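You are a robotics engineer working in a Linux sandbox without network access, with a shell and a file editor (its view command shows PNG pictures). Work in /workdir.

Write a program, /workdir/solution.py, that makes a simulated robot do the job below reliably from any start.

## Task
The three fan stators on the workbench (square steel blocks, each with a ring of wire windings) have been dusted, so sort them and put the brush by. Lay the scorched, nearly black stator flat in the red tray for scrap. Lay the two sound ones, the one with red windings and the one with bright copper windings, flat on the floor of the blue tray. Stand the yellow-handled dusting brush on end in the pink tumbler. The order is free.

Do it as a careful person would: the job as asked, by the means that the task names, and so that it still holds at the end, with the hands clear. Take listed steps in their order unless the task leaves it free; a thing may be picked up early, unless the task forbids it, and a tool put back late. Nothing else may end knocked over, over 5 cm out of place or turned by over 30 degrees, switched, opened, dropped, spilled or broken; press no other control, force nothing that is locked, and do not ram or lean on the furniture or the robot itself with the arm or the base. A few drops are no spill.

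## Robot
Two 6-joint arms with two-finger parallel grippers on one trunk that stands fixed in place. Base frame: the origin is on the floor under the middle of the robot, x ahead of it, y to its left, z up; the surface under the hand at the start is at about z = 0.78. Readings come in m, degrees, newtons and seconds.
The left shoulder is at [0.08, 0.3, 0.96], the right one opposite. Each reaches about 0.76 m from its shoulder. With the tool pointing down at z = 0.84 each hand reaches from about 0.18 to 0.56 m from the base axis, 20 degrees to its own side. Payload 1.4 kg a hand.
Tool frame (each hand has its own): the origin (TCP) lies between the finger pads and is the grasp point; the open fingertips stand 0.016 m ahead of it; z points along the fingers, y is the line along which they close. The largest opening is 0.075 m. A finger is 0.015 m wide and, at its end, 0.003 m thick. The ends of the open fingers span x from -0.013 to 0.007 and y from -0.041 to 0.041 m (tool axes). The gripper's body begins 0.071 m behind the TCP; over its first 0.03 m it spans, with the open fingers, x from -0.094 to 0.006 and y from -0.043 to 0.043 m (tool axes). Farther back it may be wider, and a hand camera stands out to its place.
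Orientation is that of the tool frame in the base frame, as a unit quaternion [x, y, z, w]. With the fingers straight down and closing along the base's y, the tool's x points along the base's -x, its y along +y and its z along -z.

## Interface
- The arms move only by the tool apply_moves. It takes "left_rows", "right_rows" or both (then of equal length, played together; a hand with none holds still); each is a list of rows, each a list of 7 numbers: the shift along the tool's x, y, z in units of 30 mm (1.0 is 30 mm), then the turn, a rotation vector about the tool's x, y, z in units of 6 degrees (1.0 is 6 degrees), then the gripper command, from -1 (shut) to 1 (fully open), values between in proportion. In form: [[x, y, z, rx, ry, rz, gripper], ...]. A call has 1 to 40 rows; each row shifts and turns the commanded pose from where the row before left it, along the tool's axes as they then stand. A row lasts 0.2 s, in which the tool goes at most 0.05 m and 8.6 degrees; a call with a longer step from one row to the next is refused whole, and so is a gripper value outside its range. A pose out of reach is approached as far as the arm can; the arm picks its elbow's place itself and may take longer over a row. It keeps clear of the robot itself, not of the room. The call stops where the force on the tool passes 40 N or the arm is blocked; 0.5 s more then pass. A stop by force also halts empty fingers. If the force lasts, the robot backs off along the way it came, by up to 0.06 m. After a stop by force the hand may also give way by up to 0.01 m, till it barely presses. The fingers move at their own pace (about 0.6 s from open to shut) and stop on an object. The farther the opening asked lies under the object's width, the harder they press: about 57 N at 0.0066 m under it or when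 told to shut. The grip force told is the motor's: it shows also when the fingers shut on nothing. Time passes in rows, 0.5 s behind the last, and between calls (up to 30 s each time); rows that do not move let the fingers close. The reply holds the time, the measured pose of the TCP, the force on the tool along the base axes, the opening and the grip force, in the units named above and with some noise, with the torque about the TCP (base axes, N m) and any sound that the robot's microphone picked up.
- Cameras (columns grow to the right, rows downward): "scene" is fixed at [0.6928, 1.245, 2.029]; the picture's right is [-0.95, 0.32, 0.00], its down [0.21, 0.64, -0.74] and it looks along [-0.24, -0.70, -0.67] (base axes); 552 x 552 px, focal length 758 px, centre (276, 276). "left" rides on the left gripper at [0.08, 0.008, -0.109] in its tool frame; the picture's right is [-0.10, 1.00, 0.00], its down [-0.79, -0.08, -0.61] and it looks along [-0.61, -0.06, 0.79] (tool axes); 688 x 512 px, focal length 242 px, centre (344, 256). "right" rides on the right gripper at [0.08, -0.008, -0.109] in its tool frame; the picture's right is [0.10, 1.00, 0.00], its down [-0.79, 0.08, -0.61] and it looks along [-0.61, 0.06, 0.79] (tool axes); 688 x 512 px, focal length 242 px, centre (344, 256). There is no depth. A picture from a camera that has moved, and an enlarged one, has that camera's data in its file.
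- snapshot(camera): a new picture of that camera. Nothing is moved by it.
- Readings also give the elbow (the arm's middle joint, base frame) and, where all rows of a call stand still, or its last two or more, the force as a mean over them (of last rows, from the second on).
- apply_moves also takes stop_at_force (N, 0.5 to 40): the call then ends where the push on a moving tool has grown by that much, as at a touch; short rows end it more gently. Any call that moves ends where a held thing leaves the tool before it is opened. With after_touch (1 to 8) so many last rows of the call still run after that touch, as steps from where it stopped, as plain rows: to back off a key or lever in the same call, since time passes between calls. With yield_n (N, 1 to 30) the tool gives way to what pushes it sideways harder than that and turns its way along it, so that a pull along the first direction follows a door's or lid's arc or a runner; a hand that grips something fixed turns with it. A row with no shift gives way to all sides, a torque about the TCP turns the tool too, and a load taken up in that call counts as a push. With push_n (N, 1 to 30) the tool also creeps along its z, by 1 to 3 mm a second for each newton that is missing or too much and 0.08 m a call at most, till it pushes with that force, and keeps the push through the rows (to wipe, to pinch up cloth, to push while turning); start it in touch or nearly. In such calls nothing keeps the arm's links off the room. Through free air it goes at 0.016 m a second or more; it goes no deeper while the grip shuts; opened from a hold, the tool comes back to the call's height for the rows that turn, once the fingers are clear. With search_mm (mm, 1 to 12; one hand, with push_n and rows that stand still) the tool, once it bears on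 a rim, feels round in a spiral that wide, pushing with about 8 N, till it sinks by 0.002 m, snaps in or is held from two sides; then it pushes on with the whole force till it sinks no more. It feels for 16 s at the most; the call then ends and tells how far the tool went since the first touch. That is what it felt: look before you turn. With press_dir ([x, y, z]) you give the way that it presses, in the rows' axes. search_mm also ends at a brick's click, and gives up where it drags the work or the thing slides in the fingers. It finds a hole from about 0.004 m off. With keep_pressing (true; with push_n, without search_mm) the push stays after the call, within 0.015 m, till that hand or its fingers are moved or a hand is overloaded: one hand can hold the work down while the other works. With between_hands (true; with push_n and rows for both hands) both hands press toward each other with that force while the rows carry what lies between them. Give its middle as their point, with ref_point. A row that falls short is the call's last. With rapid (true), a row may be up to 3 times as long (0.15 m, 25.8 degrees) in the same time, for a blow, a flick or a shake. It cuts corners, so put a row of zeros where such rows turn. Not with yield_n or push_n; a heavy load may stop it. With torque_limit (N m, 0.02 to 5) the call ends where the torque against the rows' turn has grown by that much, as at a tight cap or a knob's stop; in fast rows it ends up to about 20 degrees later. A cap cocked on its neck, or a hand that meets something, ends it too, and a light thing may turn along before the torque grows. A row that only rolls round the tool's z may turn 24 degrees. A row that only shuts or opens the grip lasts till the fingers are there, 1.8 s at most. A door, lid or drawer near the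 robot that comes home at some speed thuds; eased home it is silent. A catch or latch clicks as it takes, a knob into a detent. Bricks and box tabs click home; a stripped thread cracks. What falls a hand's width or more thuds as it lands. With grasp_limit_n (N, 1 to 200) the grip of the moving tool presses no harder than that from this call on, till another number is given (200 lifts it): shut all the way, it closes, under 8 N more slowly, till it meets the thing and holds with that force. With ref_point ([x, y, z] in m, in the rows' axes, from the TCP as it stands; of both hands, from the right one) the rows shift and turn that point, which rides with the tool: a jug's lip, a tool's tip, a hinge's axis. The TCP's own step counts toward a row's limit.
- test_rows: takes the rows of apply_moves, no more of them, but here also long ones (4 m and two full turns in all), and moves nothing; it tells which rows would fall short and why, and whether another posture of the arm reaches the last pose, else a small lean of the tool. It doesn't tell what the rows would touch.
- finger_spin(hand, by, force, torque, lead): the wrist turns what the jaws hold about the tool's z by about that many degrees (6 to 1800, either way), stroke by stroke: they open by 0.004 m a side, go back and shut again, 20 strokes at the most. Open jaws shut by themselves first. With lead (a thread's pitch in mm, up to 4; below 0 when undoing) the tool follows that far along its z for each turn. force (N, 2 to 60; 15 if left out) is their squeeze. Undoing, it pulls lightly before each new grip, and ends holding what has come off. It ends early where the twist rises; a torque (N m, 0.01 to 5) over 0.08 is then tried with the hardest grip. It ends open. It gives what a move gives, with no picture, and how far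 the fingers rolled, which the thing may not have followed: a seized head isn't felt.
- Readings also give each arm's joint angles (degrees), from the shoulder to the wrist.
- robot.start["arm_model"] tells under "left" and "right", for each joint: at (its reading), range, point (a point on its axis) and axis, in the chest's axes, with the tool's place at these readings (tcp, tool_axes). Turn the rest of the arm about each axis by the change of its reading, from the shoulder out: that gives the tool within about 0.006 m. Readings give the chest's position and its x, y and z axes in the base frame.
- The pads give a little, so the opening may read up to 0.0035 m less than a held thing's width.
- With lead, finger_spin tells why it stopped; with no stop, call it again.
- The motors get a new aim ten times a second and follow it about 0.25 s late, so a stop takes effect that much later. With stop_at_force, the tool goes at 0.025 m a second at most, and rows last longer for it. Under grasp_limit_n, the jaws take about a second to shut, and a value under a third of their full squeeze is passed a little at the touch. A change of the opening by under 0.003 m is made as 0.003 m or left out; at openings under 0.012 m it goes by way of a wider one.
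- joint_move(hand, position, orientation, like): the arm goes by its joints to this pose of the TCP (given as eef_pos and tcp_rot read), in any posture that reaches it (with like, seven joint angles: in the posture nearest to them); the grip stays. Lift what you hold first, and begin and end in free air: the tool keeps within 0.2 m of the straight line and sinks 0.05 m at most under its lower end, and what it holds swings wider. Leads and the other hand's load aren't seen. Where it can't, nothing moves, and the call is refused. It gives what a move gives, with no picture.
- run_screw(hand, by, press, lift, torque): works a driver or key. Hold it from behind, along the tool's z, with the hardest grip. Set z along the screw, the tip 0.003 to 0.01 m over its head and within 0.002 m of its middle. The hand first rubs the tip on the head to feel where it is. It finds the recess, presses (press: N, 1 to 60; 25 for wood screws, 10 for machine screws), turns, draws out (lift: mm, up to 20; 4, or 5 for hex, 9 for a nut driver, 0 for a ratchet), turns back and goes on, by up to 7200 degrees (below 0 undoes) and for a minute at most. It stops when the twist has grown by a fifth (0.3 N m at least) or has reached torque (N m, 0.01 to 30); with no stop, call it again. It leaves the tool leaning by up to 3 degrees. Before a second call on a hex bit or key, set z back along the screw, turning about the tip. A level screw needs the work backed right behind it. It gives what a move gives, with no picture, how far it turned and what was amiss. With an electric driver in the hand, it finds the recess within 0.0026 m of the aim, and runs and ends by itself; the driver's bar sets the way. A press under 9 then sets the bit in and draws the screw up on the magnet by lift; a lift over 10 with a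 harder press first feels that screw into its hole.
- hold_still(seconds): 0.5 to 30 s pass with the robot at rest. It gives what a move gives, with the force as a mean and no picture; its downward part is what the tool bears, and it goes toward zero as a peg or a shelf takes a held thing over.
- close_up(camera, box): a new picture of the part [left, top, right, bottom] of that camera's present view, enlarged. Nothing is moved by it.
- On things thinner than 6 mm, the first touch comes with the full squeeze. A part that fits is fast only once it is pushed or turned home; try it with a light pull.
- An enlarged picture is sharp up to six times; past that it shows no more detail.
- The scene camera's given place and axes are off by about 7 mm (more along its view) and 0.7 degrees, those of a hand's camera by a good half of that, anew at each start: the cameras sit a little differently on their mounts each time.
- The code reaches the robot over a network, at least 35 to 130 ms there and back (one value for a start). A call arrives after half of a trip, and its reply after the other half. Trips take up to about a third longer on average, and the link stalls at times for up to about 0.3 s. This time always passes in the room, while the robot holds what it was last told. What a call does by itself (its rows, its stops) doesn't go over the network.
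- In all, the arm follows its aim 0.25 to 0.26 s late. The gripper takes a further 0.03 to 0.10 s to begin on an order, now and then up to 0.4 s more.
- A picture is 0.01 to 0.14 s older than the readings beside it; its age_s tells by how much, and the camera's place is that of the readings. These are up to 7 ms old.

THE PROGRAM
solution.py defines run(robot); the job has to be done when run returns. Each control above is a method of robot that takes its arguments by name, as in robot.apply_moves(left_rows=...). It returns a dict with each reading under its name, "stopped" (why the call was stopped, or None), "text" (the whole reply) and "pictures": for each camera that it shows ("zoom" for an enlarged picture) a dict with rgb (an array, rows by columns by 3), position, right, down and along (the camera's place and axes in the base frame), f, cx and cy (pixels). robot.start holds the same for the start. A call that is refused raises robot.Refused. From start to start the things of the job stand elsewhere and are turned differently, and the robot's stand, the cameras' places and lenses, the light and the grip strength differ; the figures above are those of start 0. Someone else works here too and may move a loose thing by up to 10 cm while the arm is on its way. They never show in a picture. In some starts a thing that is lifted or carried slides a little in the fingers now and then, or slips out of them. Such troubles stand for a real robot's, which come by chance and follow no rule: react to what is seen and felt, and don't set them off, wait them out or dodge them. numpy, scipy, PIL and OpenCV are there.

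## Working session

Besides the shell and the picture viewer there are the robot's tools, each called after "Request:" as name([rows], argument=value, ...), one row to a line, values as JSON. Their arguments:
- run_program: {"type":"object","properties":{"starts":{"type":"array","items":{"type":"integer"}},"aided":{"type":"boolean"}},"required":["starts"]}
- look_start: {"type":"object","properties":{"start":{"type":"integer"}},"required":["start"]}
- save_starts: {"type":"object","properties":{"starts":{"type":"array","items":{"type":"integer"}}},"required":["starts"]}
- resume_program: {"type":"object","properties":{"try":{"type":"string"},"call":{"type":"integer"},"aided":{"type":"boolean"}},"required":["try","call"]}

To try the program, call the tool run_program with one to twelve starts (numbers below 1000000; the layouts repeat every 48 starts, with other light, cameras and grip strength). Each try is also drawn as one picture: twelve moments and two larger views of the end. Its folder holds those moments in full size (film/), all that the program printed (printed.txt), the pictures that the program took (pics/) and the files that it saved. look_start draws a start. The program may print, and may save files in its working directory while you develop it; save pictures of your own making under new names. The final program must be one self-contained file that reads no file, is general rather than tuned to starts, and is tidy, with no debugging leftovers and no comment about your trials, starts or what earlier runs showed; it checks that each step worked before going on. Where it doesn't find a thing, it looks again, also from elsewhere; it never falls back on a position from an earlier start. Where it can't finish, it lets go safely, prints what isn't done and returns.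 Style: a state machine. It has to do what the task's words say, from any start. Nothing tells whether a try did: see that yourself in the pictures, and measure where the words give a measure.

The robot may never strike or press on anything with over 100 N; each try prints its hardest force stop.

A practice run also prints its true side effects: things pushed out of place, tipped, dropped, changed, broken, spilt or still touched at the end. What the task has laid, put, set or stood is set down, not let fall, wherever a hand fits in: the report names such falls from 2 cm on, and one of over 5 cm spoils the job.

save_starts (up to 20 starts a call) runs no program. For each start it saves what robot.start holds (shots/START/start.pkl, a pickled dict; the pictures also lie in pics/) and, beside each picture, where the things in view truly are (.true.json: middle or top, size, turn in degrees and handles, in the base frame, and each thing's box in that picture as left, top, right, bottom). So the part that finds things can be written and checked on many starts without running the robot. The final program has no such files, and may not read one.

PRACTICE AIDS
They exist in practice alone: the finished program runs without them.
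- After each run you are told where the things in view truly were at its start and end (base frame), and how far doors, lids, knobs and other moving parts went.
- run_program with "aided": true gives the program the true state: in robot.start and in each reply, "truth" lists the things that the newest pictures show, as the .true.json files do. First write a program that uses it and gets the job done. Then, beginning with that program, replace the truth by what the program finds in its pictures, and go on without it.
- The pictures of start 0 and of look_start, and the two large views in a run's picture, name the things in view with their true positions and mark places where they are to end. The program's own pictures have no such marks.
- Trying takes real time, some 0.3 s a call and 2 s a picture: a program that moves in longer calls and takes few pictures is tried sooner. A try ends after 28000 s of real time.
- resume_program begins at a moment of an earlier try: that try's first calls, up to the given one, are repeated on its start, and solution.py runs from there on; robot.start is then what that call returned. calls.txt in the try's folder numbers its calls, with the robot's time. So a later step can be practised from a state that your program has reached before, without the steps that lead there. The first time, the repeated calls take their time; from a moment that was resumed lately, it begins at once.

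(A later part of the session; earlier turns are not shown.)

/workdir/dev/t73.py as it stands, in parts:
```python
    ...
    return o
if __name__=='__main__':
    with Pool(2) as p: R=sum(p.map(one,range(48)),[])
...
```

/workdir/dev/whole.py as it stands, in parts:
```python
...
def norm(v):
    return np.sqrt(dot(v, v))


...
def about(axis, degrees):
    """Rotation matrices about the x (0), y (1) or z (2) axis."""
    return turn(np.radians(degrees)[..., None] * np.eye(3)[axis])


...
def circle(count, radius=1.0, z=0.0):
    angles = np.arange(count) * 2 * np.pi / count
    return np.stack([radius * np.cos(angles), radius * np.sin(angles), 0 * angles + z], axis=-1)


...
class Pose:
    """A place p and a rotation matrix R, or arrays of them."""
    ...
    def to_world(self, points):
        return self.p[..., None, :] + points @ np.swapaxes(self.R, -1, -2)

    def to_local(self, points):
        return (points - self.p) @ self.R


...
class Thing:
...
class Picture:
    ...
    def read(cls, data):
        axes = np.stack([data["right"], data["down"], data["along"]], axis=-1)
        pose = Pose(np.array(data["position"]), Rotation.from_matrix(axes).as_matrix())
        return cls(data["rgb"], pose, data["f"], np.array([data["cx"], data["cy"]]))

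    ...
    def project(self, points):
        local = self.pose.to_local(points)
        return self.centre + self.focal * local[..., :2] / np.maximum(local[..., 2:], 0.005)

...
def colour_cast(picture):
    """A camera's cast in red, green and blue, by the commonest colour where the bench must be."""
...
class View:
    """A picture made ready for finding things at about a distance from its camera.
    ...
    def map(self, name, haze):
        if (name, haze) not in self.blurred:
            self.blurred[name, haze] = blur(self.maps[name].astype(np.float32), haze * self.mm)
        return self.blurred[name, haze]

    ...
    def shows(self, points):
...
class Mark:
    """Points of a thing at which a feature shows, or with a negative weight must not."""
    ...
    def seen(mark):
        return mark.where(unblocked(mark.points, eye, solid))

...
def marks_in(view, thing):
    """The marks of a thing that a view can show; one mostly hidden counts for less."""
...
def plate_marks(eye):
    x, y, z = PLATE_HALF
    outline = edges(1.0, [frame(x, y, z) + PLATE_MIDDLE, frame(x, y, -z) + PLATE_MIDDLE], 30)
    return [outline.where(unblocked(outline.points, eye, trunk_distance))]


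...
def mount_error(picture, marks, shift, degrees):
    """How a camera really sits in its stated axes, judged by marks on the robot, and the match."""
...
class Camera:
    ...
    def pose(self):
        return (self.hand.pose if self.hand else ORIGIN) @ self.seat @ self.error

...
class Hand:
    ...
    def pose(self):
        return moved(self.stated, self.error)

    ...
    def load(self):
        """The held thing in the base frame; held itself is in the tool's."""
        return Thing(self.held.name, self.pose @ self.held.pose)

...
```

```bash
cd /workdir/dev; cat p6_job.py
```

```text
from p5_plan import *
#--

# ---------------------------------------------------------------- the job

GRIP_WIDTHS = {"stator": (0.055, 0.0635), "brush": (0.008, 0.034)}
TOO_HIGH = {"stator": 0.009, "brush": 0.015}
MOST_TRIES = 10
MOST_AIMS = 5
MOST_STOPS = 15
MOST_SEARCHES = 2
GOOD_ENOUGH = 4.0
WORK_AREA = np.stack(grid(np.arange(0.25, 0.66, 0.08), np.arange(-0.4, 0.41, 0.1), [BENCH + 0.02]), axis=-1)
LOOKOUTS = [(0.48, 0.0), (0.42, -0.3), (0.42, 0.3), (0.12, -0.55), (0.12, 0.55)]


class State(Enum):
    START = auto()
    SURVEY = auto()
    SEARCH = auto()
    CHOOSE = auto()
    APPROACH = auto()
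    DRAG = auto()
    TIP = auto()
    GRASP = auto()
    LIFT = auto()
    CARRY = auto()
    AIM = auto()
    SET_DOWN = auto()
    AIM_BRUSH = auto()
    STAND_BRUSH = auto()
    RELEASE = auto()
    RECOVER = auto()
    GIVE_UP = auto()
    DONE = auto()


class Job:
    """The state machine. Each state is a method that gives the next state."""

    def __init__(self, robot):
        self.hands = [Hand(robot, "left"), Hand(robot, "right")]
        self.scene = Camera(robot, "scene", watched=self.hands)
        self.hand = self.hands[0]  # the one at work
        self.things = {}           # where each thing was last seen
        self.clues = {}            # where a missing thing was lost from view
        self.in_view = set()       # the things that the scene camera has shown where they are
        self.laid = set()          # the things that were set down gently at their goals
        self.tried = {name: [] for name in GOALS}  # manners of moving tried since it was last set down
        self.tries, self.searches = Counter(), Counter()
        self.stops = self.aims = 0
        self.overview = self.move = self.place = None
        self.chance = np.random.default_rng(0)

    def run(self):
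        state = State.START
        while state is not State.DONE:
            try:
                state = getattr(self, state.name.lower())()
            except Exception as reason:  # whatever went wrong, the hand must not be left as it is
                print(f"Stopped in {state.name}: {reason!r}")
                self.stops += 1
                if state is State.GIVE_UP:
                    break
                state = State.RECOVER if self.stops <= MOST_STOPS else State.GIVE_UP
        undone = [f"the {name} is not in the {GOALS[name]}" for name in GOALS if not self.placed(name)]
        print("Not done: " + "; ".join(undone) if undone else "All done.")

    # ---- what is known

    def others(self, *names):
        return [thing for thing in self.things.values() if thing.name not in names]

    def placed(self, name):
        container = self.things.get(GOALS[name])
        return name in self.things and bool(container) and container.holds(self.things[name])

    def forget(self, name, clue):
        self.things.pop(name, None)
        self.in_view.discard(name)
        self.clues[name] = clue

    def planner(self, name, failures, tight):
        def whim(shape):
            return 0.6 * max(failures - 1, 0) * self.chance.random(shape)

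        return Planner(name, self.things, self.overview, whim, tight)

    def holding(self):
        return bool(self.hand.held) and self.hand.gap > 0.005

    # ---- finding the things

    def choose_parkings(self):
        """Keep the things in the scene camera's view; while one is missing, the whole work area."""
        points = [thing.pose.to_world(circle(8) * thing.half) for thing in self.others()]
        if len(self.things) < len(SIZES):
            points.append(WORK_AREA)
        for hand in self.hands:
            hand.choose_parking(np.concatenate(points), self.scene.pose.p)

    def start(self):
        self.choose_parkings()
        for self.hand in self.hands:
            if self.hand.pose.p[2] < BENCH + 0.17:
                self.hand.rise(0.09, 0.04)
            self.hand.park([], BENCH + 0.1)
        return State.SURVEY

    def survey(self):
        """Look with the scene camera, and again if the arms can be parked more out of its way."""
        for _ in range(3):
            for self.hand in self.hands:
                self.hand.park(self.others())
            self.scene.calibrate()
            survey = Survey(self.scene, self.things, self.clues)
            self.overview = survey.overview
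            for name in self.in_view - set(survey.found):
                self.forget(name, self.things[name].pose.p)
            self.things.update(survey.found)
            self.in_view = set(survey.found)
            self.choose_parkings()
            if all(hand.parked for hand in self.hands):
                break
        return State.SEARCH

    def search(self):
        """Look from above with the hands' cameras for what the scene camera has not shown."""
        missing = [name for name in SIZES if name not in self.things and self.searches[name] < MOST_SEARCHES]
        self.searches.update(missing)
        clues = [self.clues[name][:2] for name in missing if name in self.clues]
        for spot in clues + LOOKOUTS:
            if all(name in self.things for name in missing):
                break
            self.hand = self.hands[int(spot[1] < 0)]
            way = np.array(spot) - self.hand.arm.base[:2]
            heading = np.degrees(np.arctan2(way[1], way[0]))
            out = np.clip(norm(way) - 0.1, 0.22, 0.5)
            lean = np.clip(np.degrees(np.arctan2(norm(way) - out + 0.11, 0.3)) - 15, 10, 45)
            self.hand.travel(self.hand.outward(heading, out, 0.04, lean), self.others(), BENCH + 0.1)
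            self.hand.camera.calibrate()
            for name, thing in Survey(self.hand.camera, self.things, self.clues).found.items():
                twins = [other for other in self.others()
                         if other.kind == thing.kind and norm(other.pose.p - thing.pose.p) < 0.045]
                if not twins:
                    self.things.setdefault(name, thing)
            self.hand.park(self.others(), BENCH + 0.1)
        self.searches -= Counter(list(self.things))
        return State.CHOOSE

    def brush_delay(self, open_names):
        """What speaks against taking the brush now: once it stands, it is in the way of stators near it."""
        places = [self.things[name].pose.p for name in open_names if name in STATORS]
        if not places or "tumbler" not in self.things:
            return 0.0
        return 1.5 + 10 * ramp(self.things["tumbler"].distance(np.array(places)).min(), 0.2, 0.14)

    def choose(self):
        """Take the easiest thing next; go by way of the bench where the direct move is poor.

        A manner of moving a thing costs more each time that it is repeated.
        """
        open_names = [name for name in GOALS
                      if name in self.things and GOALS[name] in self.things
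                      and self.tries[name] < MOST_TRIES
                      and not (self.placed(name) and (name in self.laid or name == "brush"))]
        delay = self.brush_delay(open_names)

        def cost(move):
            repeats = self.tried[move.name].count(move.manner)
            return move.cost + 0.8 * repeats + delay * (move.name == "brush")

        for tight in (False, True):
            planners = [self.planner(name, len(self.tried[name]), tight) for name in open_names]
            options = [move for planner in planners for move in planner.direct_moves(self.hands)]
            if all(cost(move) > GOOD_ENOUGH for move in options):
                options += [move for planner in planners for move in planner.detours(self.hands)]
            options = [move for move in options if np.isfinite(move.cost)]
            if options:
                break
        if not options:  # what fills a tray that is still needed gets laid anew
            full = [GOALS[planner.name] for planner in planners if planner.goal_is_full(self.hands)]
            in_the_way = {name for name in self.laid if GOALS[name] in full}
            self.laid -= in_the_way
            return State.CHOOSE if in_the_way else State.DONE
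        self.move = min(options, key=cost)
        self.hand = self.move.hand
        self.tries[self.move.name] += 1
        self.tried[self.move.name].append(self.move.manner)
        return State.APPROACH

    # ---- taking up

    def approach(self):
        """Come down over the thing in two steps, with a look after each."""
        hand, name = self.hand, self.move.name
        thing, grasp = self.things[name], self.move.pick @ self.move.grip
        hand.opening = OPENINGS[thing.kind]
        hand.travel(grasp.shifted(HOVER * UP), self.others())
        hand.camera.calibrate()
        near = LAST_LOOK[thing.kind]
        for height, tolerance, doubt, limit in ((HOVER, 0.006, Doubt(0.04, 0.008, 0.007, 3.0, 4.0), 0.035),
                                                (near, 0.002, Doubt(0.012, 0.002, 0.002, 1.0, 1.5), 0.014)):
            if not hand.reach(grasp.shifted(height * UP), tolerance):
                return State.RECOVER
            seen, in_place = hand.sight(thing, self.others(name), doubt, limit)
            if not in_place:
                self.forget(name, thing.pose.p)
                if seen:
                    seen = levelled(seen, hand.pose.p)
                    self.things[name] = seen.resting(floor_at(seen.pose.p, self.others()))
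                return State.RECOVER
        if not hand.settle(grasp.shifted(near * UP), 0.0015):
            return State.RECOVER
        return State[self.move.action]

    def drag(self):
        """Set the shut fingers into a stator's bore and draw it along."""
        hand, move = self.hand, self.move
        start, shift = move.pick @ move.grip, move.site.poses.p - move.pick.p
        hand.grip(0.0)
        if hand.touch_down(start, 0.008) < 0.01:
            self.forget(move.name, move.site.poses.p)
            if floor_at(move.pick.p, self.others()) > BENCH:  # pressed on, the tray would come along
                hand.trim[2] = -0.012
                hand.go(start)
            hand.go(start.shifted(shift + 0.01 * unit(shift)), 0.008)  # the fingers lag and have play
        hand.rise(HOVER, 0.012)
        return State.SURVEY

    def tip(self):
        """Set the shut fingers behind the top of a stator on edge and push it over."""
        hand, move = self.hand, self.move
        hand.grip(0.0)
        if hand.reach(move.pick @ move.grip, 0.002, 0.008):
            self.forget(move.name, self.things[move.name].pose.p + move.site.poses.p - move.pick.p)
            hand.go(move.site.poses @ move.grip, 0.008)
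        hand.rise(HOVER, 0.012)
        return State.SURVEY

    def grasp(self):
        hand, name = self.hand, self.move.name
        thing, grasp = self.things[name], self.move.pick @ self.move.grip
        hand.trim[2] = min(hand.trim[2], 0)
        if thing.kind == "stator":
            hand.go(grasp, 0.008)
            if hand.pose.p[2] < grasp.p[2] + 0.02:
                hand.settle(grasp, 0.002, rounds=3)
        else:
            hand.touch_down(grasp, 0.006)  # the fingertips rest on the bench
        if hand.pose.p[2] > grasp.p[2] + TOO_HIGH[thing.kind]:  # a finger has landed on something
            return State.RECOVER
        hand.grip(0.0)
        narrowest, widest = GRIP_WIDTHS[thing.kind]
        if not narrowest < hand.gap < widest:
            hand.grip(OPENINGS[thing.kind])
            return State.RECOVER
        hand.held = Thing(name, self.move.grip.inverse())
        self.forget(name, thing.pose.p)
        self.laid.discard(name)
        self.aims = 0
        return State.LIFT

    def lift(self):
        """Raise the thing, but first draw it out if the trunk overhangs it."""
        hand, load = self.hand, self.hand.load
        shifts = np.multiply.outer(np.arange(0, 0.07, 0.01), circle(12)).reshape(-1, 3)
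        balls = np.concatenate([hand.balls(), carried(load.pose, load.balls())])
        room = clearance(carried(ORIGIN.shifted(shifts), balls), self.others())
        headroom = clearance(carried(load.pose.shifted(shifts + 0.04 * UP), load.balls()), [])
        shift = shifts[((headroom > 0.008) & (room >= min(room[0], 0.005))).argmax()]
        start = (self.move.pick @ self.move.grip).shifted(shift)
        hand.trim[2] = 0.015 if load.kind == "stator" else 0.0
        if shift.any():
            hand.go(start.shifted(0.006 * UP), 0.008)
        in_tray = floor_at(load.pose.p, self.others()) > BENCH
        hand.reach(start.shifted((HOVER if in_tray else 0.045) * UP), 0.008, 0.012)
        return State.CARRY

    # ---- setting down

    def carry(self):
        """Choose the place for the thing as it really sits in the hand, and go over it."""
        hand, move = self.hand, self.move
        if not self.holding():
            return State.RECOVER
        hand.look_at_load()
        self.aims += 1
        planner, self.place = self.planner(move.name, self.aims - 1, tight=True), None
        if self.aims <= MOST_AIMS:
            if move.site.container:
                move.site = planner.goal_site()
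            self.place = planner.best_place(hand, move.site)
        if self.place is None:
            move.site = planner.bench_site()
            self.place = planner.best_place(hand, move.site)
        if self.place is None:
            back = Thing(move.name, move.pick @ move.grip @ hand.held.pose).resting(BENCH)
            self.place = back.pose
        over = self.tool_over(move.site.rise)
        if move.site.in_tumbler:
            over = hand.vantage(over.shifted(0.02 * UP), move.site.container)
        hand.travel(over, self.others(), edge=bench_edge(self.overview, self.others()))
        return State.AIM_BRUSH if move.site.in_tumbler else State.AIM

    def tool_over(self, height):
        """The tool's pose with its load at a height over its place."""
        return (self.place @ self.hand.held.pose.inverse()).shifted(height * UP)

    def container_stays(self):
        """Look with the scene camera whether the container is where it was; note it if not."""
        container = self.move.site.container
        view = container and self.scene.view(container, 0.08, [self.hand.load])
        if view is None:
            return True
        is_round = container.kind == "tumbler"
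        guesses = [container.spun(spin) for spin in ([0.0] if is_round else np.arange(-45, 46, 15.0))]
        seen, match = fit(view, guesses, Doubt(0.11, 0.005, 0, 0, 4.0))
        change = change_between(container.pose, seen.pose)
        if within(change, 0.012, np.inf if is_round else 6.0) or match < SEEN[container.kind]:
            return True
        shift = seen.pose @ container.pose.inverse()
        for thing in self.others():
            if thing is container or thing.kind == "stator" and container.holds(thing):
                self.things[thing.name] = Thing(thing.name, shift @ thing.pose)
        return False

    def sight_container(self, doubt, limit):
        """Put the hand's error right by its own camera's look at the container; tells if it could."""
        container = self.move.site.container
        self.hand.error = np.zeros(6)  # or the bias of each look would add to that of the last
        blockers = self.others(container.name) + [self.hand.load]
        return self.hand.sight(container, blockers, doubt, limit)[1]

    def sight_load(self):
        """Learn how far the load's lower end is off; tells if the scene camera shows it.

        That camera can't tell depth, so the gripped part is taken to be as far away as believed.
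        """
        hand, load = self.hand, self.hand.load
        view = self.scene.view(load, 0.02, self.others())
        if view is None:
            return False
        seen, match = fit(view, [load.spun(spin) for spin in (-5, 5)],
                          Doubt(0.03, 0.008, 0.0, 1.5, 10.0), view.picture.pose.R)
        if match < SEEN_IN_HAND[load.kind]:
            return False
        gripped = (seen.pose @ hand.held.pose.inverse()).p
        ray = unit(gripped - view.eye)
        hand.error[:3] += seen.foot - load.foot + ray * dot(hand.pose.p - gripped, ray)
        return True

    def aim(self):
        """Over the place, check the tray and the load, and line the one up with the other."""
        hand, site = self.hand, self.move.site
        hand.settle(self.tool_over(site.rise), 0.006)
        for _ in range(3 if self.aims <= MOST_AIMS else 0):
            hand.look_at_load()
            if not self.container_stays():
                return State.CARRY
            sure = not site.container or self.sight_container(Doubt(0.036, 0.007, 0.007, 2.5, 4.0), 0.045)
            sure |= self.sight_load()
            off = change_between(hand.pose, self.tool_over(site.rise))
            if not (sure and within(off, 0.045, 20.0) and hand.reach(self.tool_over(site.rise), 0.003)):
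                return State.CARRY
            if within(off, 0.012, 6.0):
                break
        return State.SET_DOWN

    def set_down(self):
        hand = self.hand
        hand.reach(self.tool_over(0.02), 0.004, 0.012)
        hand.go(self.tool_over(0.0), 0.006)
        hand.trim = np.minimum(hand.trim, 0) * np.eye(6)[2]  # the floor takes over the weight
        down = hand.touch_down(self.tool_over(0.0), 0.006) < 0.014
        if self.holding() and (down or self.aims > MOST_AIMS):
            return State.RELEASE
        return State.RECOVER

    def aim_brush(self):
        """Measure the tumbler from beside it, then line the brush up over its mouth."""
        hand, rise = self.hand, self.move.site.rise
        if not (self.container_stays() and self.sight_container(Doubt(0.06, 0.015, 0.012, 3.0, 0.0), 0.06)):
            return State.CARRY
        hand.reach(self.tool_over(rise), 0.006)
        hand.look_at_load()
        self.sight_load()
        near = within(change_between(hand.pose, self.tool_over(rise)), 0.03, 12.0)
        if near and hand.reach(self.tool_over(rise), 0.003) and self.container_stays():
            return State.STAND_BRUSH
        return State.CARRY

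    def stand_brush(self):
        """Lower it by steps, see that it goes freely, and go on till the tumbler's floor is felt."""
        hand = self.hand
        hand.trim[2] = min(hand.trim[2], 0)
        for height in (0.075, 0.04):
            hand.go(self.tool_over(height), 0.012)
            free = hand.pose.p[2] < self.tool_over(height + 0.018).p[2]
            if not (free and hand.settle(self.tool_over(height), 0.004, rounds=2) and self.container_stays()):
                return State.RECOVER
        down = hand.touch_down(self.tool_over(0.0), 0.008) < 0.025
        return State.RELEASE if down and self.holding() else State.RECOVER

    def release(self):
        """Open, draw back, and see that the thing has stayed."""
        hand, site = self.hand, self.move.site
        thing = Thing(self.move.name, self.place)
        hand.trim[2] = 0.0  # no more pressing, or the fingers would sink when they open
        hand.go(hand.pose)
        hand.held = None
        self.forget(thing.name, thing.pose.p)
        self.tried[thing.name].clear()
        if site.container:
            self.laid.add(thing.name)
        hand.grip(FULL_GAP if site.container else OPENINGS[thing.kind])
        if site.in_tumbler:
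            hand.rise(0.035, 0.008)
            hand.go(hand.pose.shifted(0.05 * (UP - hand.pose.R[:, 2])), 0.015)
        else:
            hand.rise(HOVER, 0.012)
            if hand.sight(thing, self.others(), Doubt(0.018, 0.005, 0.004, 2.0, 4.0), 0.025)[1]:
                self.things[thing.name] = thing
        return State.SURVEY

    def recover(self):
        """Rise clear; go on carrying what is still held, else look afresh."""
        hand = self.hand
        if self.holding():
            lack = BENCH + self.move.site.rise - hand.load.bottom
            hand.reach(hand.pose.shifted(max(0.02, lack) * UP), 0.008)
            return State.CARRY
        if hand.held:
            self.clues[hand.held.name], hand.held = hand.pose.p, None
        if hand.pose.p[2] < BENCH + 0.16:
            hand.rise(0.06, 0.015)
        return State.SURVEY

    def give_up(self):
        """Lower what is held till it rests, let go and rise clear."""
        hand = self.hand
        if self.holding():
            with suppress(Stopped):
                hand.go(hand.pose.shifted((BENCH - hand.load.bottom) * UP), 0.008)
        with suppress(Stopped):
            hand.grip(FULL_GAP)
            hand.rise(HOVER, 0.015)
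        return State.DONE


def run(robot):
    Job(robot).run()
```

```bash
cd /workdir/dev; cat p4_hand.py
```

```text
from p3_survey import *
#--

# ---------------------------------------------------------------- moving

class Stopped(Exception):
    """A move ended early: by force, by a blocked arm or because the load was lost."""


class Hand:
    """One arm with its gripper and camera.

    The pose that the motors state is not quite the true one: error is the difference, as last
    seen. The soft joints lag and sag: trim is how far the command leads for that.
    """
    # Parking places by the shoulder: heading, distance, height and the tool's lean.
    PARKINGS = [(heading, 0.26, 0.08, 25.0) for heading in (70.0, 105.0, 140.0, 35.0)]
    PARKINGS += [(heading, 0.42, 0.04, 15.0) for heading in (70.0, 120.0)]
    TRIM_LOW = np.array([-0.025, -0.025, -0.022, -0.1, -0.1, -0.1])
    TRIM_HIGH = np.array([0.025, 0.025, 0.045, 0.1, 0.1, 0.1])

    def __init__(self, robot, name):
        self.robot, self.name = robot, name
        self.arm = Arm(1 if name == "left" else -1)
        self.reading = robot.start
        self.command = self.stated
        self.error, self.trim = np.zeros(6), np.zeros(6)
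        self.opening = FULL_GAP
        self.held = None
        self.parking, self.parked = self.PARKINGS[0], False
        self.camera = Camera(robot, name, self)

    @property
    def stated(self):
        quaternion = self.reading[self.name + "_tcp_rot"]
        return Pose(np.array(self.reading[self.name + "_eef_pos"]),
                    Rotation.from_quat(quaternion).as_matrix())

    @property
    def pose(self):
        return moved(self.stated, self.error)

    @property
    def gap(self):
        return self.reading[self.name + "_finger_gap"]

    @property
    def pressing(self):
        """Whether something bears the tool, by more force than the joints' friction can feign."""
        return self.reading[self.name + "_force"][2] > 17

    @property
    def load(self):
        """The held thing in the base frame; held itself is in the tool's."""
        return Thing(self.held.name, self.pose @ self.held.pose)

    def balls(self):
        balls = self.arm.balls(self.arm.solve(self.stated), self.gap)
        return carried(self.pose @ self.stated.inverse(), balls)

    def play(self, rows):
        grip = 2 * self.opening / FULL_GAP - 1
        rows = [[*(float(value) for value in row), grip] for row in rows]
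        for first in range(0, len(rows), 40):
            try:
                self.reading = self.robot.apply_moves(**{self.name + "_rows": rows[first:first + 40]})
                reason = self.reading["stopped"]
            except self.robot.Refused as refusal:
                reason = str(refusal)
            if reason or "out of reach" in self.reading["text"]:  # not all rows have taken effect
                self.command, self.trim = self.stated, np.zeros(6)
                if reason or len(rows) > first + 40:
                    raise Stopped(reason or "out of reach")

    def grip(self, opening):
        self.opening = opening
        self.play([np.zeros(6)])

    def follow(self, path, stride):
        """Lead the tool through some poses, easing in and out, by at most a stride a row."""
        self.parked = False
        aims = self.arm.within_reach(moved(moved(path, -self.error), self.trim))
        places = np.concatenate([self.command.p[None], aims.p])
        turns = Rotation.from_matrix(np.concatenate([self.command.R[None], aims.R]))
        spans = np.maximum(norm(np.diff(places, axis=0)) / stride,
                           (turns[:-1].inv() * turns[1:]).magnitude() / np.radians(8))
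        knots = np.concatenate([[0], np.cumsum(spans + 1e-6)])
        shares = np.linspace(0, 1, int(np.ceil(1.4 * knots[-1])) + 1)
        times = np.clip(shares - 0.4 * np.sin(2 * np.pi * shares) / (2 * np.pi), 0, 1) * knots[-1]
        poses = Pose(np.stack([np.interp(times, knots, axis) for axis in places.T], axis=-1),
                     Slerp(knots, turns)(times).as_matrix())
        steps = poses[:-1].inverse() @ poses[1:]
        self.command = poses[-1]
        self.play(np.hstack([steps.p / 0.03, np.degrees(Rotation.from_matrix(steps.R).as_rotvec()) / 6]))

    def go(self, pose, stride=0.02):
        self.follow(pose[None], stride)

    def settle(self, pose, tolerance, rounds=5):
        """Trim the command till the tool is at a pose, less nicely in height; tells if it came near."""
        weights = np.array([1, 1, 0.4, 1, 1, 1])
        for _ in range(rounds):
            lack = change_between(self.pose, pose)
            if self.pressing or within(lack * weights, tolerance, 2.0):
                return not self.pressing
            self.trim = np.clip(self.trim + lack, self.TRIM_LOW, self.TRIM_HIGH)
            self.go(pose)
        return within(change_between(self.pose, pose) * weights, tolerance + 0.003, 4.0)

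    def reach(self, pose, tolerance, stride=0.02):
        self.go(pose, stride)
        return self.settle(pose, tolerance)

    def rise(self, height, stride):
        """Go up with empty fingers; a first short leg lets the camera out from under the shoulder."""
        self.trim = np.zeros(6)
        self.follow(self.pose.shifted(np.outer([0.1, 1.0], height * UP)), stride)

    def touch_down(self, pose, stride):
        """Go down to a pose and on till something bears the tool; tells how high over it that is.

        Well above the pose, one halt may be no more than the joints' friction.
        """
        self.go(pose, stride)
        halts = 0
        for _ in range(6):
            height = self.pose.p[2]
            self.trim[2] -= 0.006
            self.go(pose)
            halts = halts + 1 if height - self.pose.p[2] < 0.002 else 0
            if self.pressing or halts >= (2 if height > pose.p[2] + 0.005 else 1):
                break
        return self.pose.p[2] - pose.p[2]

    def travel(self, goal, things, floor=BENCH, edge=None):
        """Go to a pose round the things: an empty hand keeps high, a load low and in from the edge."""
        self.error = np.zeros(6)
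        if not self.held:
            self.trim = np.zeros(6)
        first, last = self.arm.solve(self.stated), self.arm.solve(goal)
        straight = np.linspace(first, last, 4)
        shares = np.linspace(0, 1, 8)[1:, None]
        weights = np.array([1, 1, 1, 0.6, 0.4, 0.3])

        def route(detours):
            both, apart = detours[:, :6], detours[:, 6:]
            nodes = straight + np.stack([0 * both, both + apart, both - apart, 0 * both], axis=1)
            nodes[:, 1:3] = np.clip(nodes[:, 1:3], self.arm.low + 0.05, self.arm.high - 0.05)
            legs = np.diff(nodes, axis=1)
            return (nodes[:, :-1, None] + legs[:, :, None] * shares).reshape(len(nodes), -1, 6), legs

        def worth(detours):
            q, legs = route(detours)
            balls = self.arm.balls(q, self.gap)
            if self.held:
                load = self.arm.links(q)[0] @ self.held.pose
                balls = np.concatenate([balls, carried(load, self.held.balls())], axis=-2)
            height = lowest(balls) - floor
            room = np.minimum(clearance(balls, things, berth=0.025), height - 0.01)
            cost = 12 * np.maximum(1 - room / 0.035, 0) ** 2
            if self.held:
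                climb, inward = height - height[:, -1:], edge.to_local(load.p)[..., 0]
                cost += 1.5 * ramp(height, 0.05, 0.2) + 60 * np.maximum(climb - 0.02, 0)
                cost += 12 * np.maximum(1 - inward / 0.08, 0) ** 2
            else:
                cost += 1.5 * ramp(height, 0.13, 0.03)
            lengths = norm(legs * weights)
            along = np.repeat(lengths, len(shares), axis=1) + 0.1
            return -(cost * along).sum(axis=1) / len(shares) - (lengths + 0.5 * lengths ** 2).sum(axis=1)

        detour, _ = maximise(worth, np.zeros(12), np.repeat([0.25, 0.12], 6), 12, 70)
        self.follow(self.arm.links(route(detour[None])[0][0])[0], 0.035 if self.held else 0.048)

    def outward(self, heading, distance, height, lean):
        """The tool's pose at a place from the shoulder, with its camera on the inside."""
        return Pose(self.arm.base + about(2, heading) @ [distance, 0, height], tool_axes(heading, lean))

    def parking_pose(self, parking):
        return self.outward(parking[0] * self.arm.side, *parking[1:])

    def choose_parking(self, points, eye):
        """Change to a parking place that hides fewer of some points from the scene camera."""

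        def cost(parking):
            balls = self.arm.balls(self.arm.solve(self.parking_pose(parking)), FULL_GAP)
            upper_arm = np.linspace(np.append(self.arm.base, 0.035), balls[-2], 5)
            hidden = sight_room(points, eye, np.concatenate([balls, upper_arm])) < 0.01
            return hidden.sum() + 20 * parking[1]

        best = min(self.PARKINGS, key=cost)
        if cost(best) < cost(self.parking) - 1.5:
            self.parking, self.parked = best, False

    def park(self, things, floor=BENCH):
        """Swing out to the side, clear of the scene camera's view and of the other arm."""
        if not self.parked:
            self.opening = FULL_GAP
            self.travel(self.parking_pose(self.parking), things, floor)
            if not within(change_between(self.stated, self.command), 0.03, 6.0):
                self.command = self.stated
            self.parked = True

    def vantage(self, pose, thing):
        """A level tool's pose, rolled and drawn back so that its camera shows a thing below."""
        roll, pitch, back = grid([-90.0, 90.0], np.arange(0, 31, 10.0), np.arange(0, 0.13, 0.02))
        poses = pose @ Pose(np.outer(back, -UP), about(1, pitch) @ about(2, roll))
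        aside, _, ahead = ((poses @ self.camera.seat).inverse() @ thing.pose).p.T
        q = self.arm.solve(poses)
        costs = (norm((q - self.arm.solve(pose))[:, :5]) + 4 * ramp(self.arm.slack(q), 5, -15)
                 + 3 * ramp(np.abs(aside) / ahead, 0.85, 1.5))
        return poses[costs.argmin()]

    def sight(self, thing, others, doubt, limit):
        """Put the hand's error right, up to a limit, by a look at a thing whose place is known.

        Gives the thing as seen, or None, and whether it was where it should be.
        """
        view = self.camera.view(thing, min(doubt.reach, 0.05), others)
        if view is None:
            return None, False
        if thing.kind == "tumbler":
            guesses = [thing.resting(BENCH + step * doubt.height) for step in range(-3, 4)]
        else:
            guesses = [thing.spun(sign * doubt.spin) for sign in (-1, 1)]
        seen, match = fit(view, guesses, doubt)
        if match < SEEN[thing.kind]:
            return None, False
        error = change_between(self.stated, thing.pose @ seen.pose.inverse() @ self.pose)
        in_place = within(error - self.error, limit, 14.0)
        if in_place:
            self.error = error
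        return seen, in_place

    def look_at_load(self):
        """Notice if the held thing has clearly slid or swung between the fingers."""
        view = self.camera.view(self.load, 0.025)
        if view:
            self.held = seat_in_hand(view, self.pose, self.held)


def seat_in_hand(view, tool, held):
    """A held thing in the tool's frame as a view shows it; unchanged unless that is clearly better."""
    pad = Pose(np.array([0.0, 0.0, 0.011 * (held.kind == "brush")]), np.eye(3))
    axes = tool.R[:, [2, 0, 1]]

    def fitted(swings, doubt):
        turns = [pad @ Pose.turned(about(1, swing)) @ pad.inverse() for swing in swings]
        thing, match = fit(view, [Thing(held.name, tool @ swing @ held.pose) for swing in turns], doubt, axes)
        thing = Thing(held.name, tool.inverse() @ thing.pose)
        return thing, match if thing.distance(pad.p) < 0.008 else 0.0

    unmoved, match = fitted([0.0], Doubt(0.0, 0.0005, 0.0005, 0.5, 0.5))
    options = [(held, SEEN[held.kind]), (unmoved if held.kind == "brush" else held, match + 0.12)]
    swings = np.arange(-60, 61, 10.0)
    for turns, reach, spin, oddness in (([0.0], 0.05, 1.5, 0.0), (swings, 0.0, 4.0, 0.03),
                                        (swings, 0.03, 4.0, 0.1)):
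        thing, match = fitted(turns, Doubt(reach, 0.004 if reach else 0.001, 0.001, 1.5, spin))
        options.append((thing, match - oddness))
    return max(options, key=lambda option: option[1])[0]
```

View /workdir/view/cal.png

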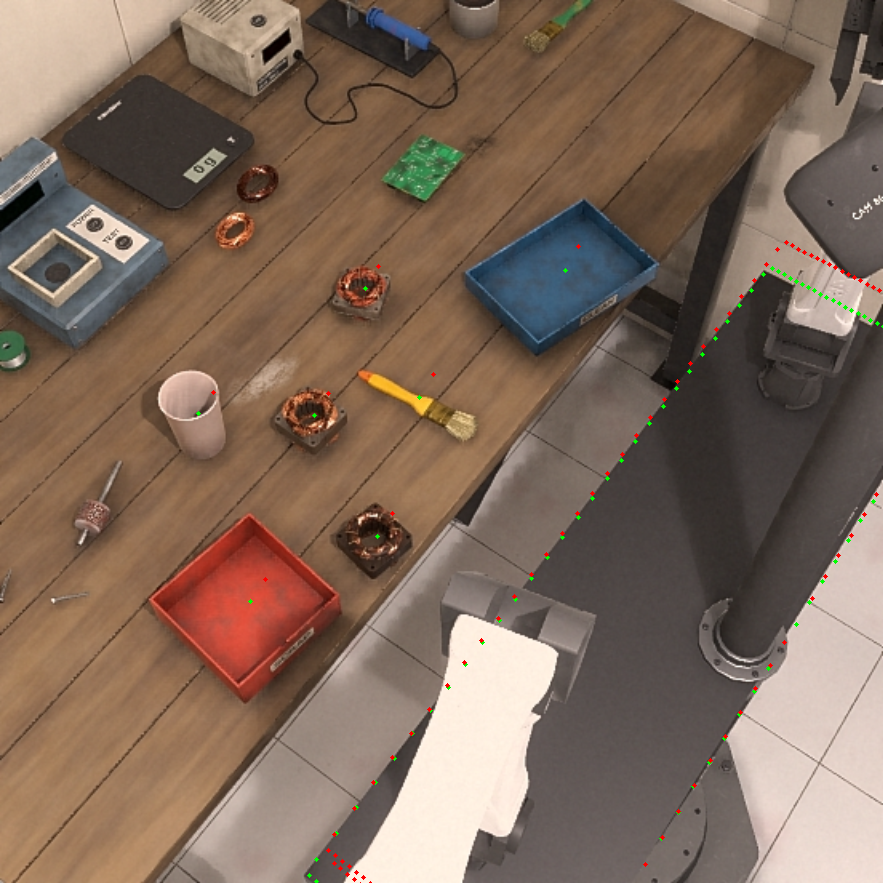

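```bash
cd /workdir; ls runs/073_start5128 runs/073_start5128/pics | head -40; head -12 runs/073_start5128/calls.txt | cut -c1-250; ls shots | wc -l; ls shots | head -100 | tr '\n' ' '; ls shots/40 shots/40/pics; ls runs | wc -l; nproc; df -h /workdir | tail -1
```

```text
runs/073_start5128:
calls.txt
film
film.png
pics
printed.txt
solution.py

runs/073_start5128/pics:
000_left.json
000_left.png
000_right.json
000_right.png
000_scene.json
000_scene.png
006_scene.json
006_scene.png
007_scene.json
007_scene.png
008_zoom.json
008_zoom.png
009_zoom.json
009_zoom.png
010_zoom.json
010_zoom.png
011_zoom.json
011_zoom.png
012_zoom.json
012_zoom.png
013_zoom.json
013_zoom.png
014_zoom.json
014_zoom.png
015_zoom.json
015_zoom.png
018_left.json
018_left.png
020_zoom.json
020_zoom.png
024_scene.json
1 1.5 s apply_moves
2 6.2 s apply_moves
3 7.5 s apply_moves
4 11.1 s apply_moves
5 11.2 s snapshot
6 11.4 s snapshot
7 11.7 s close_up
8 11.9 s close_up
9 12.2 s close_up
10 12.7 s close_up
11 13.1 s close_up
12 13.5 s close_up
188
0 1 10 100 11 12 13 14 15 16 17 18 19 2 20 200 2000 2001 2002 2003 2004 2005 2006 2007 2008 2009 201 2010 2011 2012 2013 2014 2015 2016 2017 2018 2019 202 2020 2021 2022 2023 2024 2025 2026 2027 2028 2029 203 2030 2031 2032 2033 2034 2035 2036 2037 2038 2039 204 2040 2041 2042 2043 2044 2045 2046 2047 2048 2049 205 2050 2051 2052 2053 2054 2055 2056 2057 2058 2059 206 207 208 209 21 210 211 212 213 214 215 216 217 218 219 22 220 221 222 shots/40:
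pics
start.pkl

shots/40/pics:
000_left.json
000_left.png
000_left.true.json
000_right.json
000_right.png
000_right.true.json
000_scene.json
000_scene.png
000_scene.true.json
339
2
/dev/vda        252G   22G   60G  27% /
```

```bash
cd /workdir; cat runs/073_start5128/pics/006_scene.json; echo; cat shots/40/pics/000_scene.true.json | head -60; grep -l "mount_error" dev/t*.py
```

```text
{"position": [-0.0728, 0.5466, 1.9928], "right": [-0.8049, -0.5934, 0.0], "down": [-0.5085, 0.6898, -0.5154], "along": [0.3058, -0.4149, -0.8569], "f": 758.3, "cx": 276.0, "cy": 276.0, "age_s": 0.095}
{"time_s": 0.0, "things": [{"name": "scorched fan stator", "centre": [0.337, 0.109, 0.802], "size": [0.062, 0.062, 0.044], "yaw": -10.0, "tilt": 0, "foot_top_z": [0.78, 0.824], "box": [264, 215, 304, 253]}, {"name": "red tray", "top": [0.397, 0.251, 0.783], "size": [0.132, 0.132], "yaw": -97.0}, {"name": "red fan stator", "centre": [0.561, -0.154, 0.799], "size": [0.06, 0.06, 0.038], "yaw": 113.0, "tilt": 0, "foot_top_z": [0.78, 0.818], "box": [273, 370, 314, 412]}, {"name": "blue tray", "top": [0.379, -0.329, 0.783], "size": [0.192, 0.132], "yaw": -106.0}, {"name": "copper fan stator", "centre": [0.491, 0.03, 0.804], "size": [0.062, 0.062, 0.047], "yaw": 89.0, "tilt": 0, "foot_top_z": [0.78, 0.827], "box": [301, 276, 344, 319]}, {"name": "yellow dusting brush", "centre": [0.416, -0.072, 0.785], "size": [0.161, 0.031, 0.01], "yaw": -175.0, "tilt": 0, "foot_top_z": [0.78, 0.79], "box": [222, 292, 295, 339]}, {"name": "pink tumbler", "centre": [0.586, 0.117, 0.829], "size": [0.066, 0.064, 0.098], "yaw": -121.0, "tilt": 0, "foot_top_z": [0.78, 0.878], "box": [373, 257, 414, 311]}, {"name": "blue tray", "centre": [0.379, -0.329, 0.794], "size": [0.2, 0.14, 0.028], "yaw": -106.0, "tilt": 0, "foot_top_z":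 [0.78, 0.808], "box": [74, 374, 219, 477]}, {"name": "red tray", "centre": [0.397, 0.251, 0.805], "size": [0.14, 0.14, 0.05], "yaw": -97.0, "tilt": 0, "foot_top_z": [0.78, 0.83], "box": [300, 165, 394, 249]}, {"name": "stator bolt", "centre": [0.567, 0.35, 0.783], "size": [0.039, 0.008, 0.007], "yaw": -130.0, "tilt": 3, "foot_top_z": [0.778, 0.787], "box": [427, 219, 445, 225]}, {"name": "fan rotor", "centre": [0.617, 0.251, 0.796], "size": [0.11, 0.031, 0.031], "yaw": -70.0, "tilt": 0, "foot_top_z": [0.78, 0.811], "box": [428, 238, 446, 282]}, {"name": "fan regulator board", "centre": [0.63, -0.375, 0.788], "size": [0.1, 0.07, 0.016], "yaw": -86.0, "tilt": 0, "foot_top_z": [0.78, 0.796], "box": [203, 485, 279, 552]}, {"name": "stator bolt", "centre": [0.635, 0.383, 0.783], "size": [0.039, 0.008, 0.007], "yaw": -60.0, "tilt": 3, "foot_top_z": [0.778, 0.787], "box": [469, 220, 473, 236]}, {"name": "stator bolt", "centre": [0.613, 0.447, 0.783], "size": [0.039, 0.008, 0.007], "yaw": 20.0, "tilt": 3, "foot_top_z": [0.778, 0.787], "box": [466, 202, 484, 209]}, {"name": "stator bolt", "centre": [0.649, 0.475, 0.783], "size": [0.039, 0.008, 0.007], "yaw": -15.0, "tilt": 3, "foot_top_z": [0.778, 0.787], "box": [488, 199, 503, 212]}, {"name": "fan capacitor", "centre": [0.6, 0.54, 0.787], "size": [0.037, 0.024, 0.014], "yaw": -30.0, "tilt": 0, "foot_top_z": [0.78, 0.794], "box": [479, 170, 499, 187]}]}dev/t20.py
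dev/t21.py
dev/t23.py
dev/t85.py
```

```bash
cd /workdir; cat dev/t23.py; for r in runs/072_start5108 runs/073_start5120 runs/069_start5104; do head -7 $r/calls.txt | tr '\n' ';'; echo; ls $r/pics | grep scene.png | head -3 | tr '\n' ' '; echo; done; python3 - <<'E'
import json,glob
for s in (40,232,2008,2056):
    try:
        t=json.load(open(f'/workdir/shots/{s}/pics/000_scene.true.json'));j=json.load(open(f'/workdir/shots/{s}/pics/000_scene.json'))
        print(s,s%48,t['things'][0]['centre'],j['position'])
    except Exception as e: print(s,e)
E
```

```text
from vt import *
from common import *
from exp1 import NAMES
R={};ims=[]
items=[(s,load(s)['pictures']['scene'],{NAMES[t['name']]:np.array(t['centre']) for t in truth(s) if t['name'] in NAMES and 'centre' in t},{NAMES.get(t['name']) for t in json.load(open(f'../shots/{s}/pics/000_scene.true.json'))['things']}) for s in range(48)]
for s,pic,T,vis in items:
    pic=corrected(pic,mount_error(pic,plate_marks(pic['position']),0.007,0.5));v=View(pic,norm(pic['position']-[.45,0,.8]))
    for n,p in T.items():
        if n not in vis: continue
        S=spots(v,n,12);d=norm((S-p)[:,:2]) if len(S) else np.array([9.]);ok=np.flatnonzero(d<(0.06 if 'tray' in n or n=='brush' else 0.035))
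        R.setdefault(n,[]).append((s,ok[0] if len(ok) else -1,int(d.min()*1000)))
        if not len(ok):
            u,w=project(pic,p).astype(int);c=cv2.getRectSubPix(pic['rgb'],(90,90),(float(u),float(w)));c=cv2.resize(c,(180,180));cv2.putText(c,f'{s} {n}',(2,12),0,.45,(0,255,0));ims.append(c)
for n,v in R.items(): v=np.array(v);print(n,len(v),'ranks',np.bincount(v[:,1]+1),'dist',np.percentile(v[v[:,1]>=0,2],[50,90,100]))
save(ims,9)
C={}
for r,log in logs():
    M=mounts(log)
    for e in log:
        tag=e['tag'].split()[0]
        if tag not in('survey','look1','end') or e['camera'] not in M: continue
        for n,z in e['zoom'].items():
            if 'stator' not in n or e['truth'][n]['tilt']>5: continue
            z=corrected(z,M[e['camera']]);T=true(e,n);v=View(z,norm(T.pose.p-z['position']));sc=[]
            for m in ('scorched stator','red stator','copper stator'):
                g=standing(m,T.pose.p+(T.pose.p-z['position'])/(T.pose.p-z['position'])[2]*(SIZES[m][2]-SIZES[n][2]),yaw(T));th,s=fit(v,[g],Doubt(0.02,0.02,0,0,5) if e['camera']=='scene' else Doubt(0.03,0.01,0.007,3,5));sc.append(s)
            px=project(v.picture,th.pose.to_world(marks_in(v,th)[0].points))[None];viv=v.sample('vivid',px,1.0);hue=v.sample('hue',px,1.0)
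            C.setdefault(n,[]).append([viv.mean(),(viv*hue).sum()/viv.sum(),sc[0]-sc[1],sc[2]-sc[1],sc[2]-sc[0]])
for k,v in C.items(): print(k,len(v),np.percentile(v,[0,50,100],axis=0).T.round(2).tolist())
1 1.5 s apply_moves;2 5.0 s apply_moves;3 6.4 s apply_moves;4 10.1 s apply_moves;5 10.1 s snapshot;6 10.4 s snapshot;7 10.7 s close_up;
000_scene.png 006_scene.png 007_scene.png 
1 1.5 s apply_moves;2 4.9 s apply_moves;3 6.3 s apply_moves;4 9.9 s apply_moves;5 9.9 s snapshot;6 10.1 s snapshot;7 10.4 s close_up;
000_scene.png 006_scene.png 007_scene.png 
1 1.5 s apply_moves;2 5.1 s apply_moves;3 6.5 s apply_moves;4 9.9 s apply_moves;5 10.0 s snapshot;6 10.2 s snapshot;7 10.5 s close_up;
000_scene.png 006_scene.png 007_scene.png 
40 40 [0.337, 0.109, 0.802] [0.7551, -0.4554, 1.69]
232 40 [0.337, 0.109, 0.802] [0.8175, -0.5393, 1.5914]
2008 40 [0.337, 0.109, 0.802] [0.717, -0.6127, 1.5963]
2056 40 [0.337, 0.109, 0.802] [0.8354, -0.5574, 1.5615]
```

```bash
cd /workdir/dev; cat > t86.py <<'E'
# dataset of first parked scene pictures with a reference camera pose from the true things
import json,cv2,glob,pickle,os,numpy as np,whole as W
from dataclasses import replace
from multiprocessing import Pool
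NAMES={'scorched fan stator':'scorched stator','red fan stator':'red stator','copper fan stator':'copper stator','yellow dusting brush':'brush','pink tumbler':'tumbler','red tray':'red tray','blue tray':'blue tray'}
def rd(d,n):
    j=json.load(open(d+n+'.json'));j['rgb']=cv2.imread(d+n+'.png')[...,::-1].copy();return j
LAY={}
for s in sorted(os.listdir('../shots'),key=int):
    for f in glob.glob(f'../shots/{s}/pics/*.true.json'):
        for t in json.load(open(f))['things']:
            if t['name'] in NAMES and 'centre' in t:
                LAY.setdefault(int(s)%48,{}).setdefault(NAMES[t['name']],W.Thing(NAMES[t['name']],W.Pose(np.array(t['centre']),W.about(2,float(t['yaw'])))))
def one(r):
    d=r+'/pics/';s=int(r.split('start')[1])
    cast=W.colour_cast(W.Picture.read(rd(d,'000_scene')))
    P=W.Picture.read(rd(d,'006_scene'));P=replace(P,rgb=(P.rgb.astype(np.float32)+8)/cast-8)
    view=W.View(P,1.25*(P.pose.p[2]-W.BENCH))
    marks=[]
    for t in LAY[s%48].values():
        if t.name=='brush': continue
        for m in W.marks_in(view,t):
            marks.append(W.Mark(m.feature,m.weight/6,t.pose.to_world(m.points),None if m.along is None else m.along@t.pose.R.T))
    marks=[replace(m,weight=0.3) for m in W.plate_marks(P.pose.p)]+marks
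    marks=[m for m in marks if view.shows(m.points).any()]
    marks=marks[1:]+marks[:1]
    e,m=W.mount_error(P,marks,0.009,0.7)
    return dict(run=r,start=s,P=P,ref=e,match=m)
if __name__=='__main__':
    R=[];seen=set()
    for r in sorted(glob.glob('../runs/*_start*'),reverse=True):
        try: c=[l.split()[-1] for l in open(r+'/calls.txt').read().splitlines()[:6]]
        except Exception: continue
        s=int(r.split('start')[1])
        if c==['apply_moves']*4+['snapshot']*2 and os.path.exists(r+'/pics/006_scene.png') and s not in seen: R.append(r);seen.add(s)
    print(len(R),{k:len(v) for k,v in LAY.items() if len(v)<7})
    with Pool(2) as p: D=p.map(one,R)
    pickle.dump(D,open('cal.pkl','wb'))
    print(np.percentile([d['match'] for d in D],[0,5,25,50,100]))
E
OMP_NUM_THREADS=1 OPENBLAS_NUM_THREADS=1 timeout 560 python3 t86.py
```

```text
188 {}
[0.2860267  0.73742707 0.78232011 0.80787011 0.92409958]
```

```bash
cd /workdir/dev; cat > t87.py <<'E'
import pickle,numpy as np,whole as W,cv2,sys
from dataclasses import replace
from multiprocessing import Pool
D=pickle.load(open('cal.pkl','rb'))
PTS=np.array([[.35,.3,.8],[.35,-.3,.8],[.55,.2,.8],[.55,-.2,.8]])
def off(d,e):
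    A=d['P'].pose@d['ref'];B=d['P'].pose@e
    rays=A.to_local(PTS)@B.R.T
    hit=B.p+rays*((0.8-B.p[2])/rays[:,2])[:,None]
    return (hit-PTS)[:,:2]
def base(d):
    P=d['P'];return W.mount_error(P,W.plate_marks(P.pose.p),0.007,0.5)
def report(R,title):
    o=np.array([off(d,e) for d,(e,m) in zip(D,R)])*1e3;n=W.norm(o).max(axis=1);ok=np.array([d['match']>0.6 for d in D])
    print(title,'max-off mm pct50/90/97/100',np.percentile(n[ok],[50,90,97,100]).round(1),'mean',o[ok].mean(axis=(0,1)).round(1),'match',np.percentile([m for e,m in R],[0,5,50]).round(2))
    print('  worst',[(D[i]['start'],int(n[i]),round(R[i][1],2)) for i in np.argsort(-n*ok)[:10]])
if __name__=='__main__':
    print([(d['start'],round(d['match'],2)) for d in D if d['match']<0.7])
    report([(W.ORIGIN,0)]*len(D),'stated')
    with Pool(2) as p: R=p.map(base,D)
    report(R,'v5')
    ims=[]
    for d in D[:24]:
        P=replace(d['P'],pose=d['P'].pose@d['ref']);c=P.project(np.array([-0.04,0,0.855]))
        k=3;M=np.array([[k,0,150-k*(c[0]-.5)],[0,k,200-k*(c[1]-.5)]])
        im=cv2.warpAffine(np.clip(P.rgb,0,255).astype(np.uint8)[...,::-1],M,(300,300),flags=cv2.INTER_CUBIC)
        for p in np.concatenate([W.circle(24,0.04,z)+[-0.04,0,0] for z in (0.855,)]):
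            q=(P.project(p)-c)*k+[150,200];cv2.circle(im,tuple(np.round(q).astype(int).tolist()),1,(0,255,0),-1)
        cv2.putText(im,str(d['start']),(2,12),0,.45,(0,0,255));ims.append(im)
    cv2.imwrite('../view/mast.png',np.vstack([np.hstack(ims[i:i+6]) for i in range(0,24,6)]))
E
OMP_NUM_THREADS=1 OPENBLAS_NUM_THREADS=1 timeout 560 python3 t87.py
```

```text
[(256, np.float64(0.29)), (202, np.float64(0.66)), (154, np.float64(0.69)), (106, np.float64(0.64))]
stated max-off mm pct50/90/97/100 [16.3 31.1 37.8 67.4] mean [0.2 1.9] match [0. 0. 0.]
  worst [(132, 67, 0), (5066, 58, 0), (141, 50, 0), (159, 41, 0), (5069, 38, 0), (103, 38, 0), (5024, 37, 0), (257, 37, 0), (101, 36, 0), (5057, 36, 0)]
v5 max-off mm pct50/90/97/100 [ 2.8  6.4  8.3 49.8] mean [0.2 0.2] match [0.45 0.61 0.79]
  worst [(5128, 49, np.float64(0.56)), (132, 11, np.float64(0.76)), (5070, 9, np.float64(0.74)), (429, 8, np.float64(0.86)), (5092, 8, np.float64(0.77)), (202, 8, np.float64(0.62)), (5125, 8, np.float64(0.77)), (296, 7, np.float64(0.79)), (106, 7, np.float64(0.6)), (262, 7, np.float64(0.85))]
```

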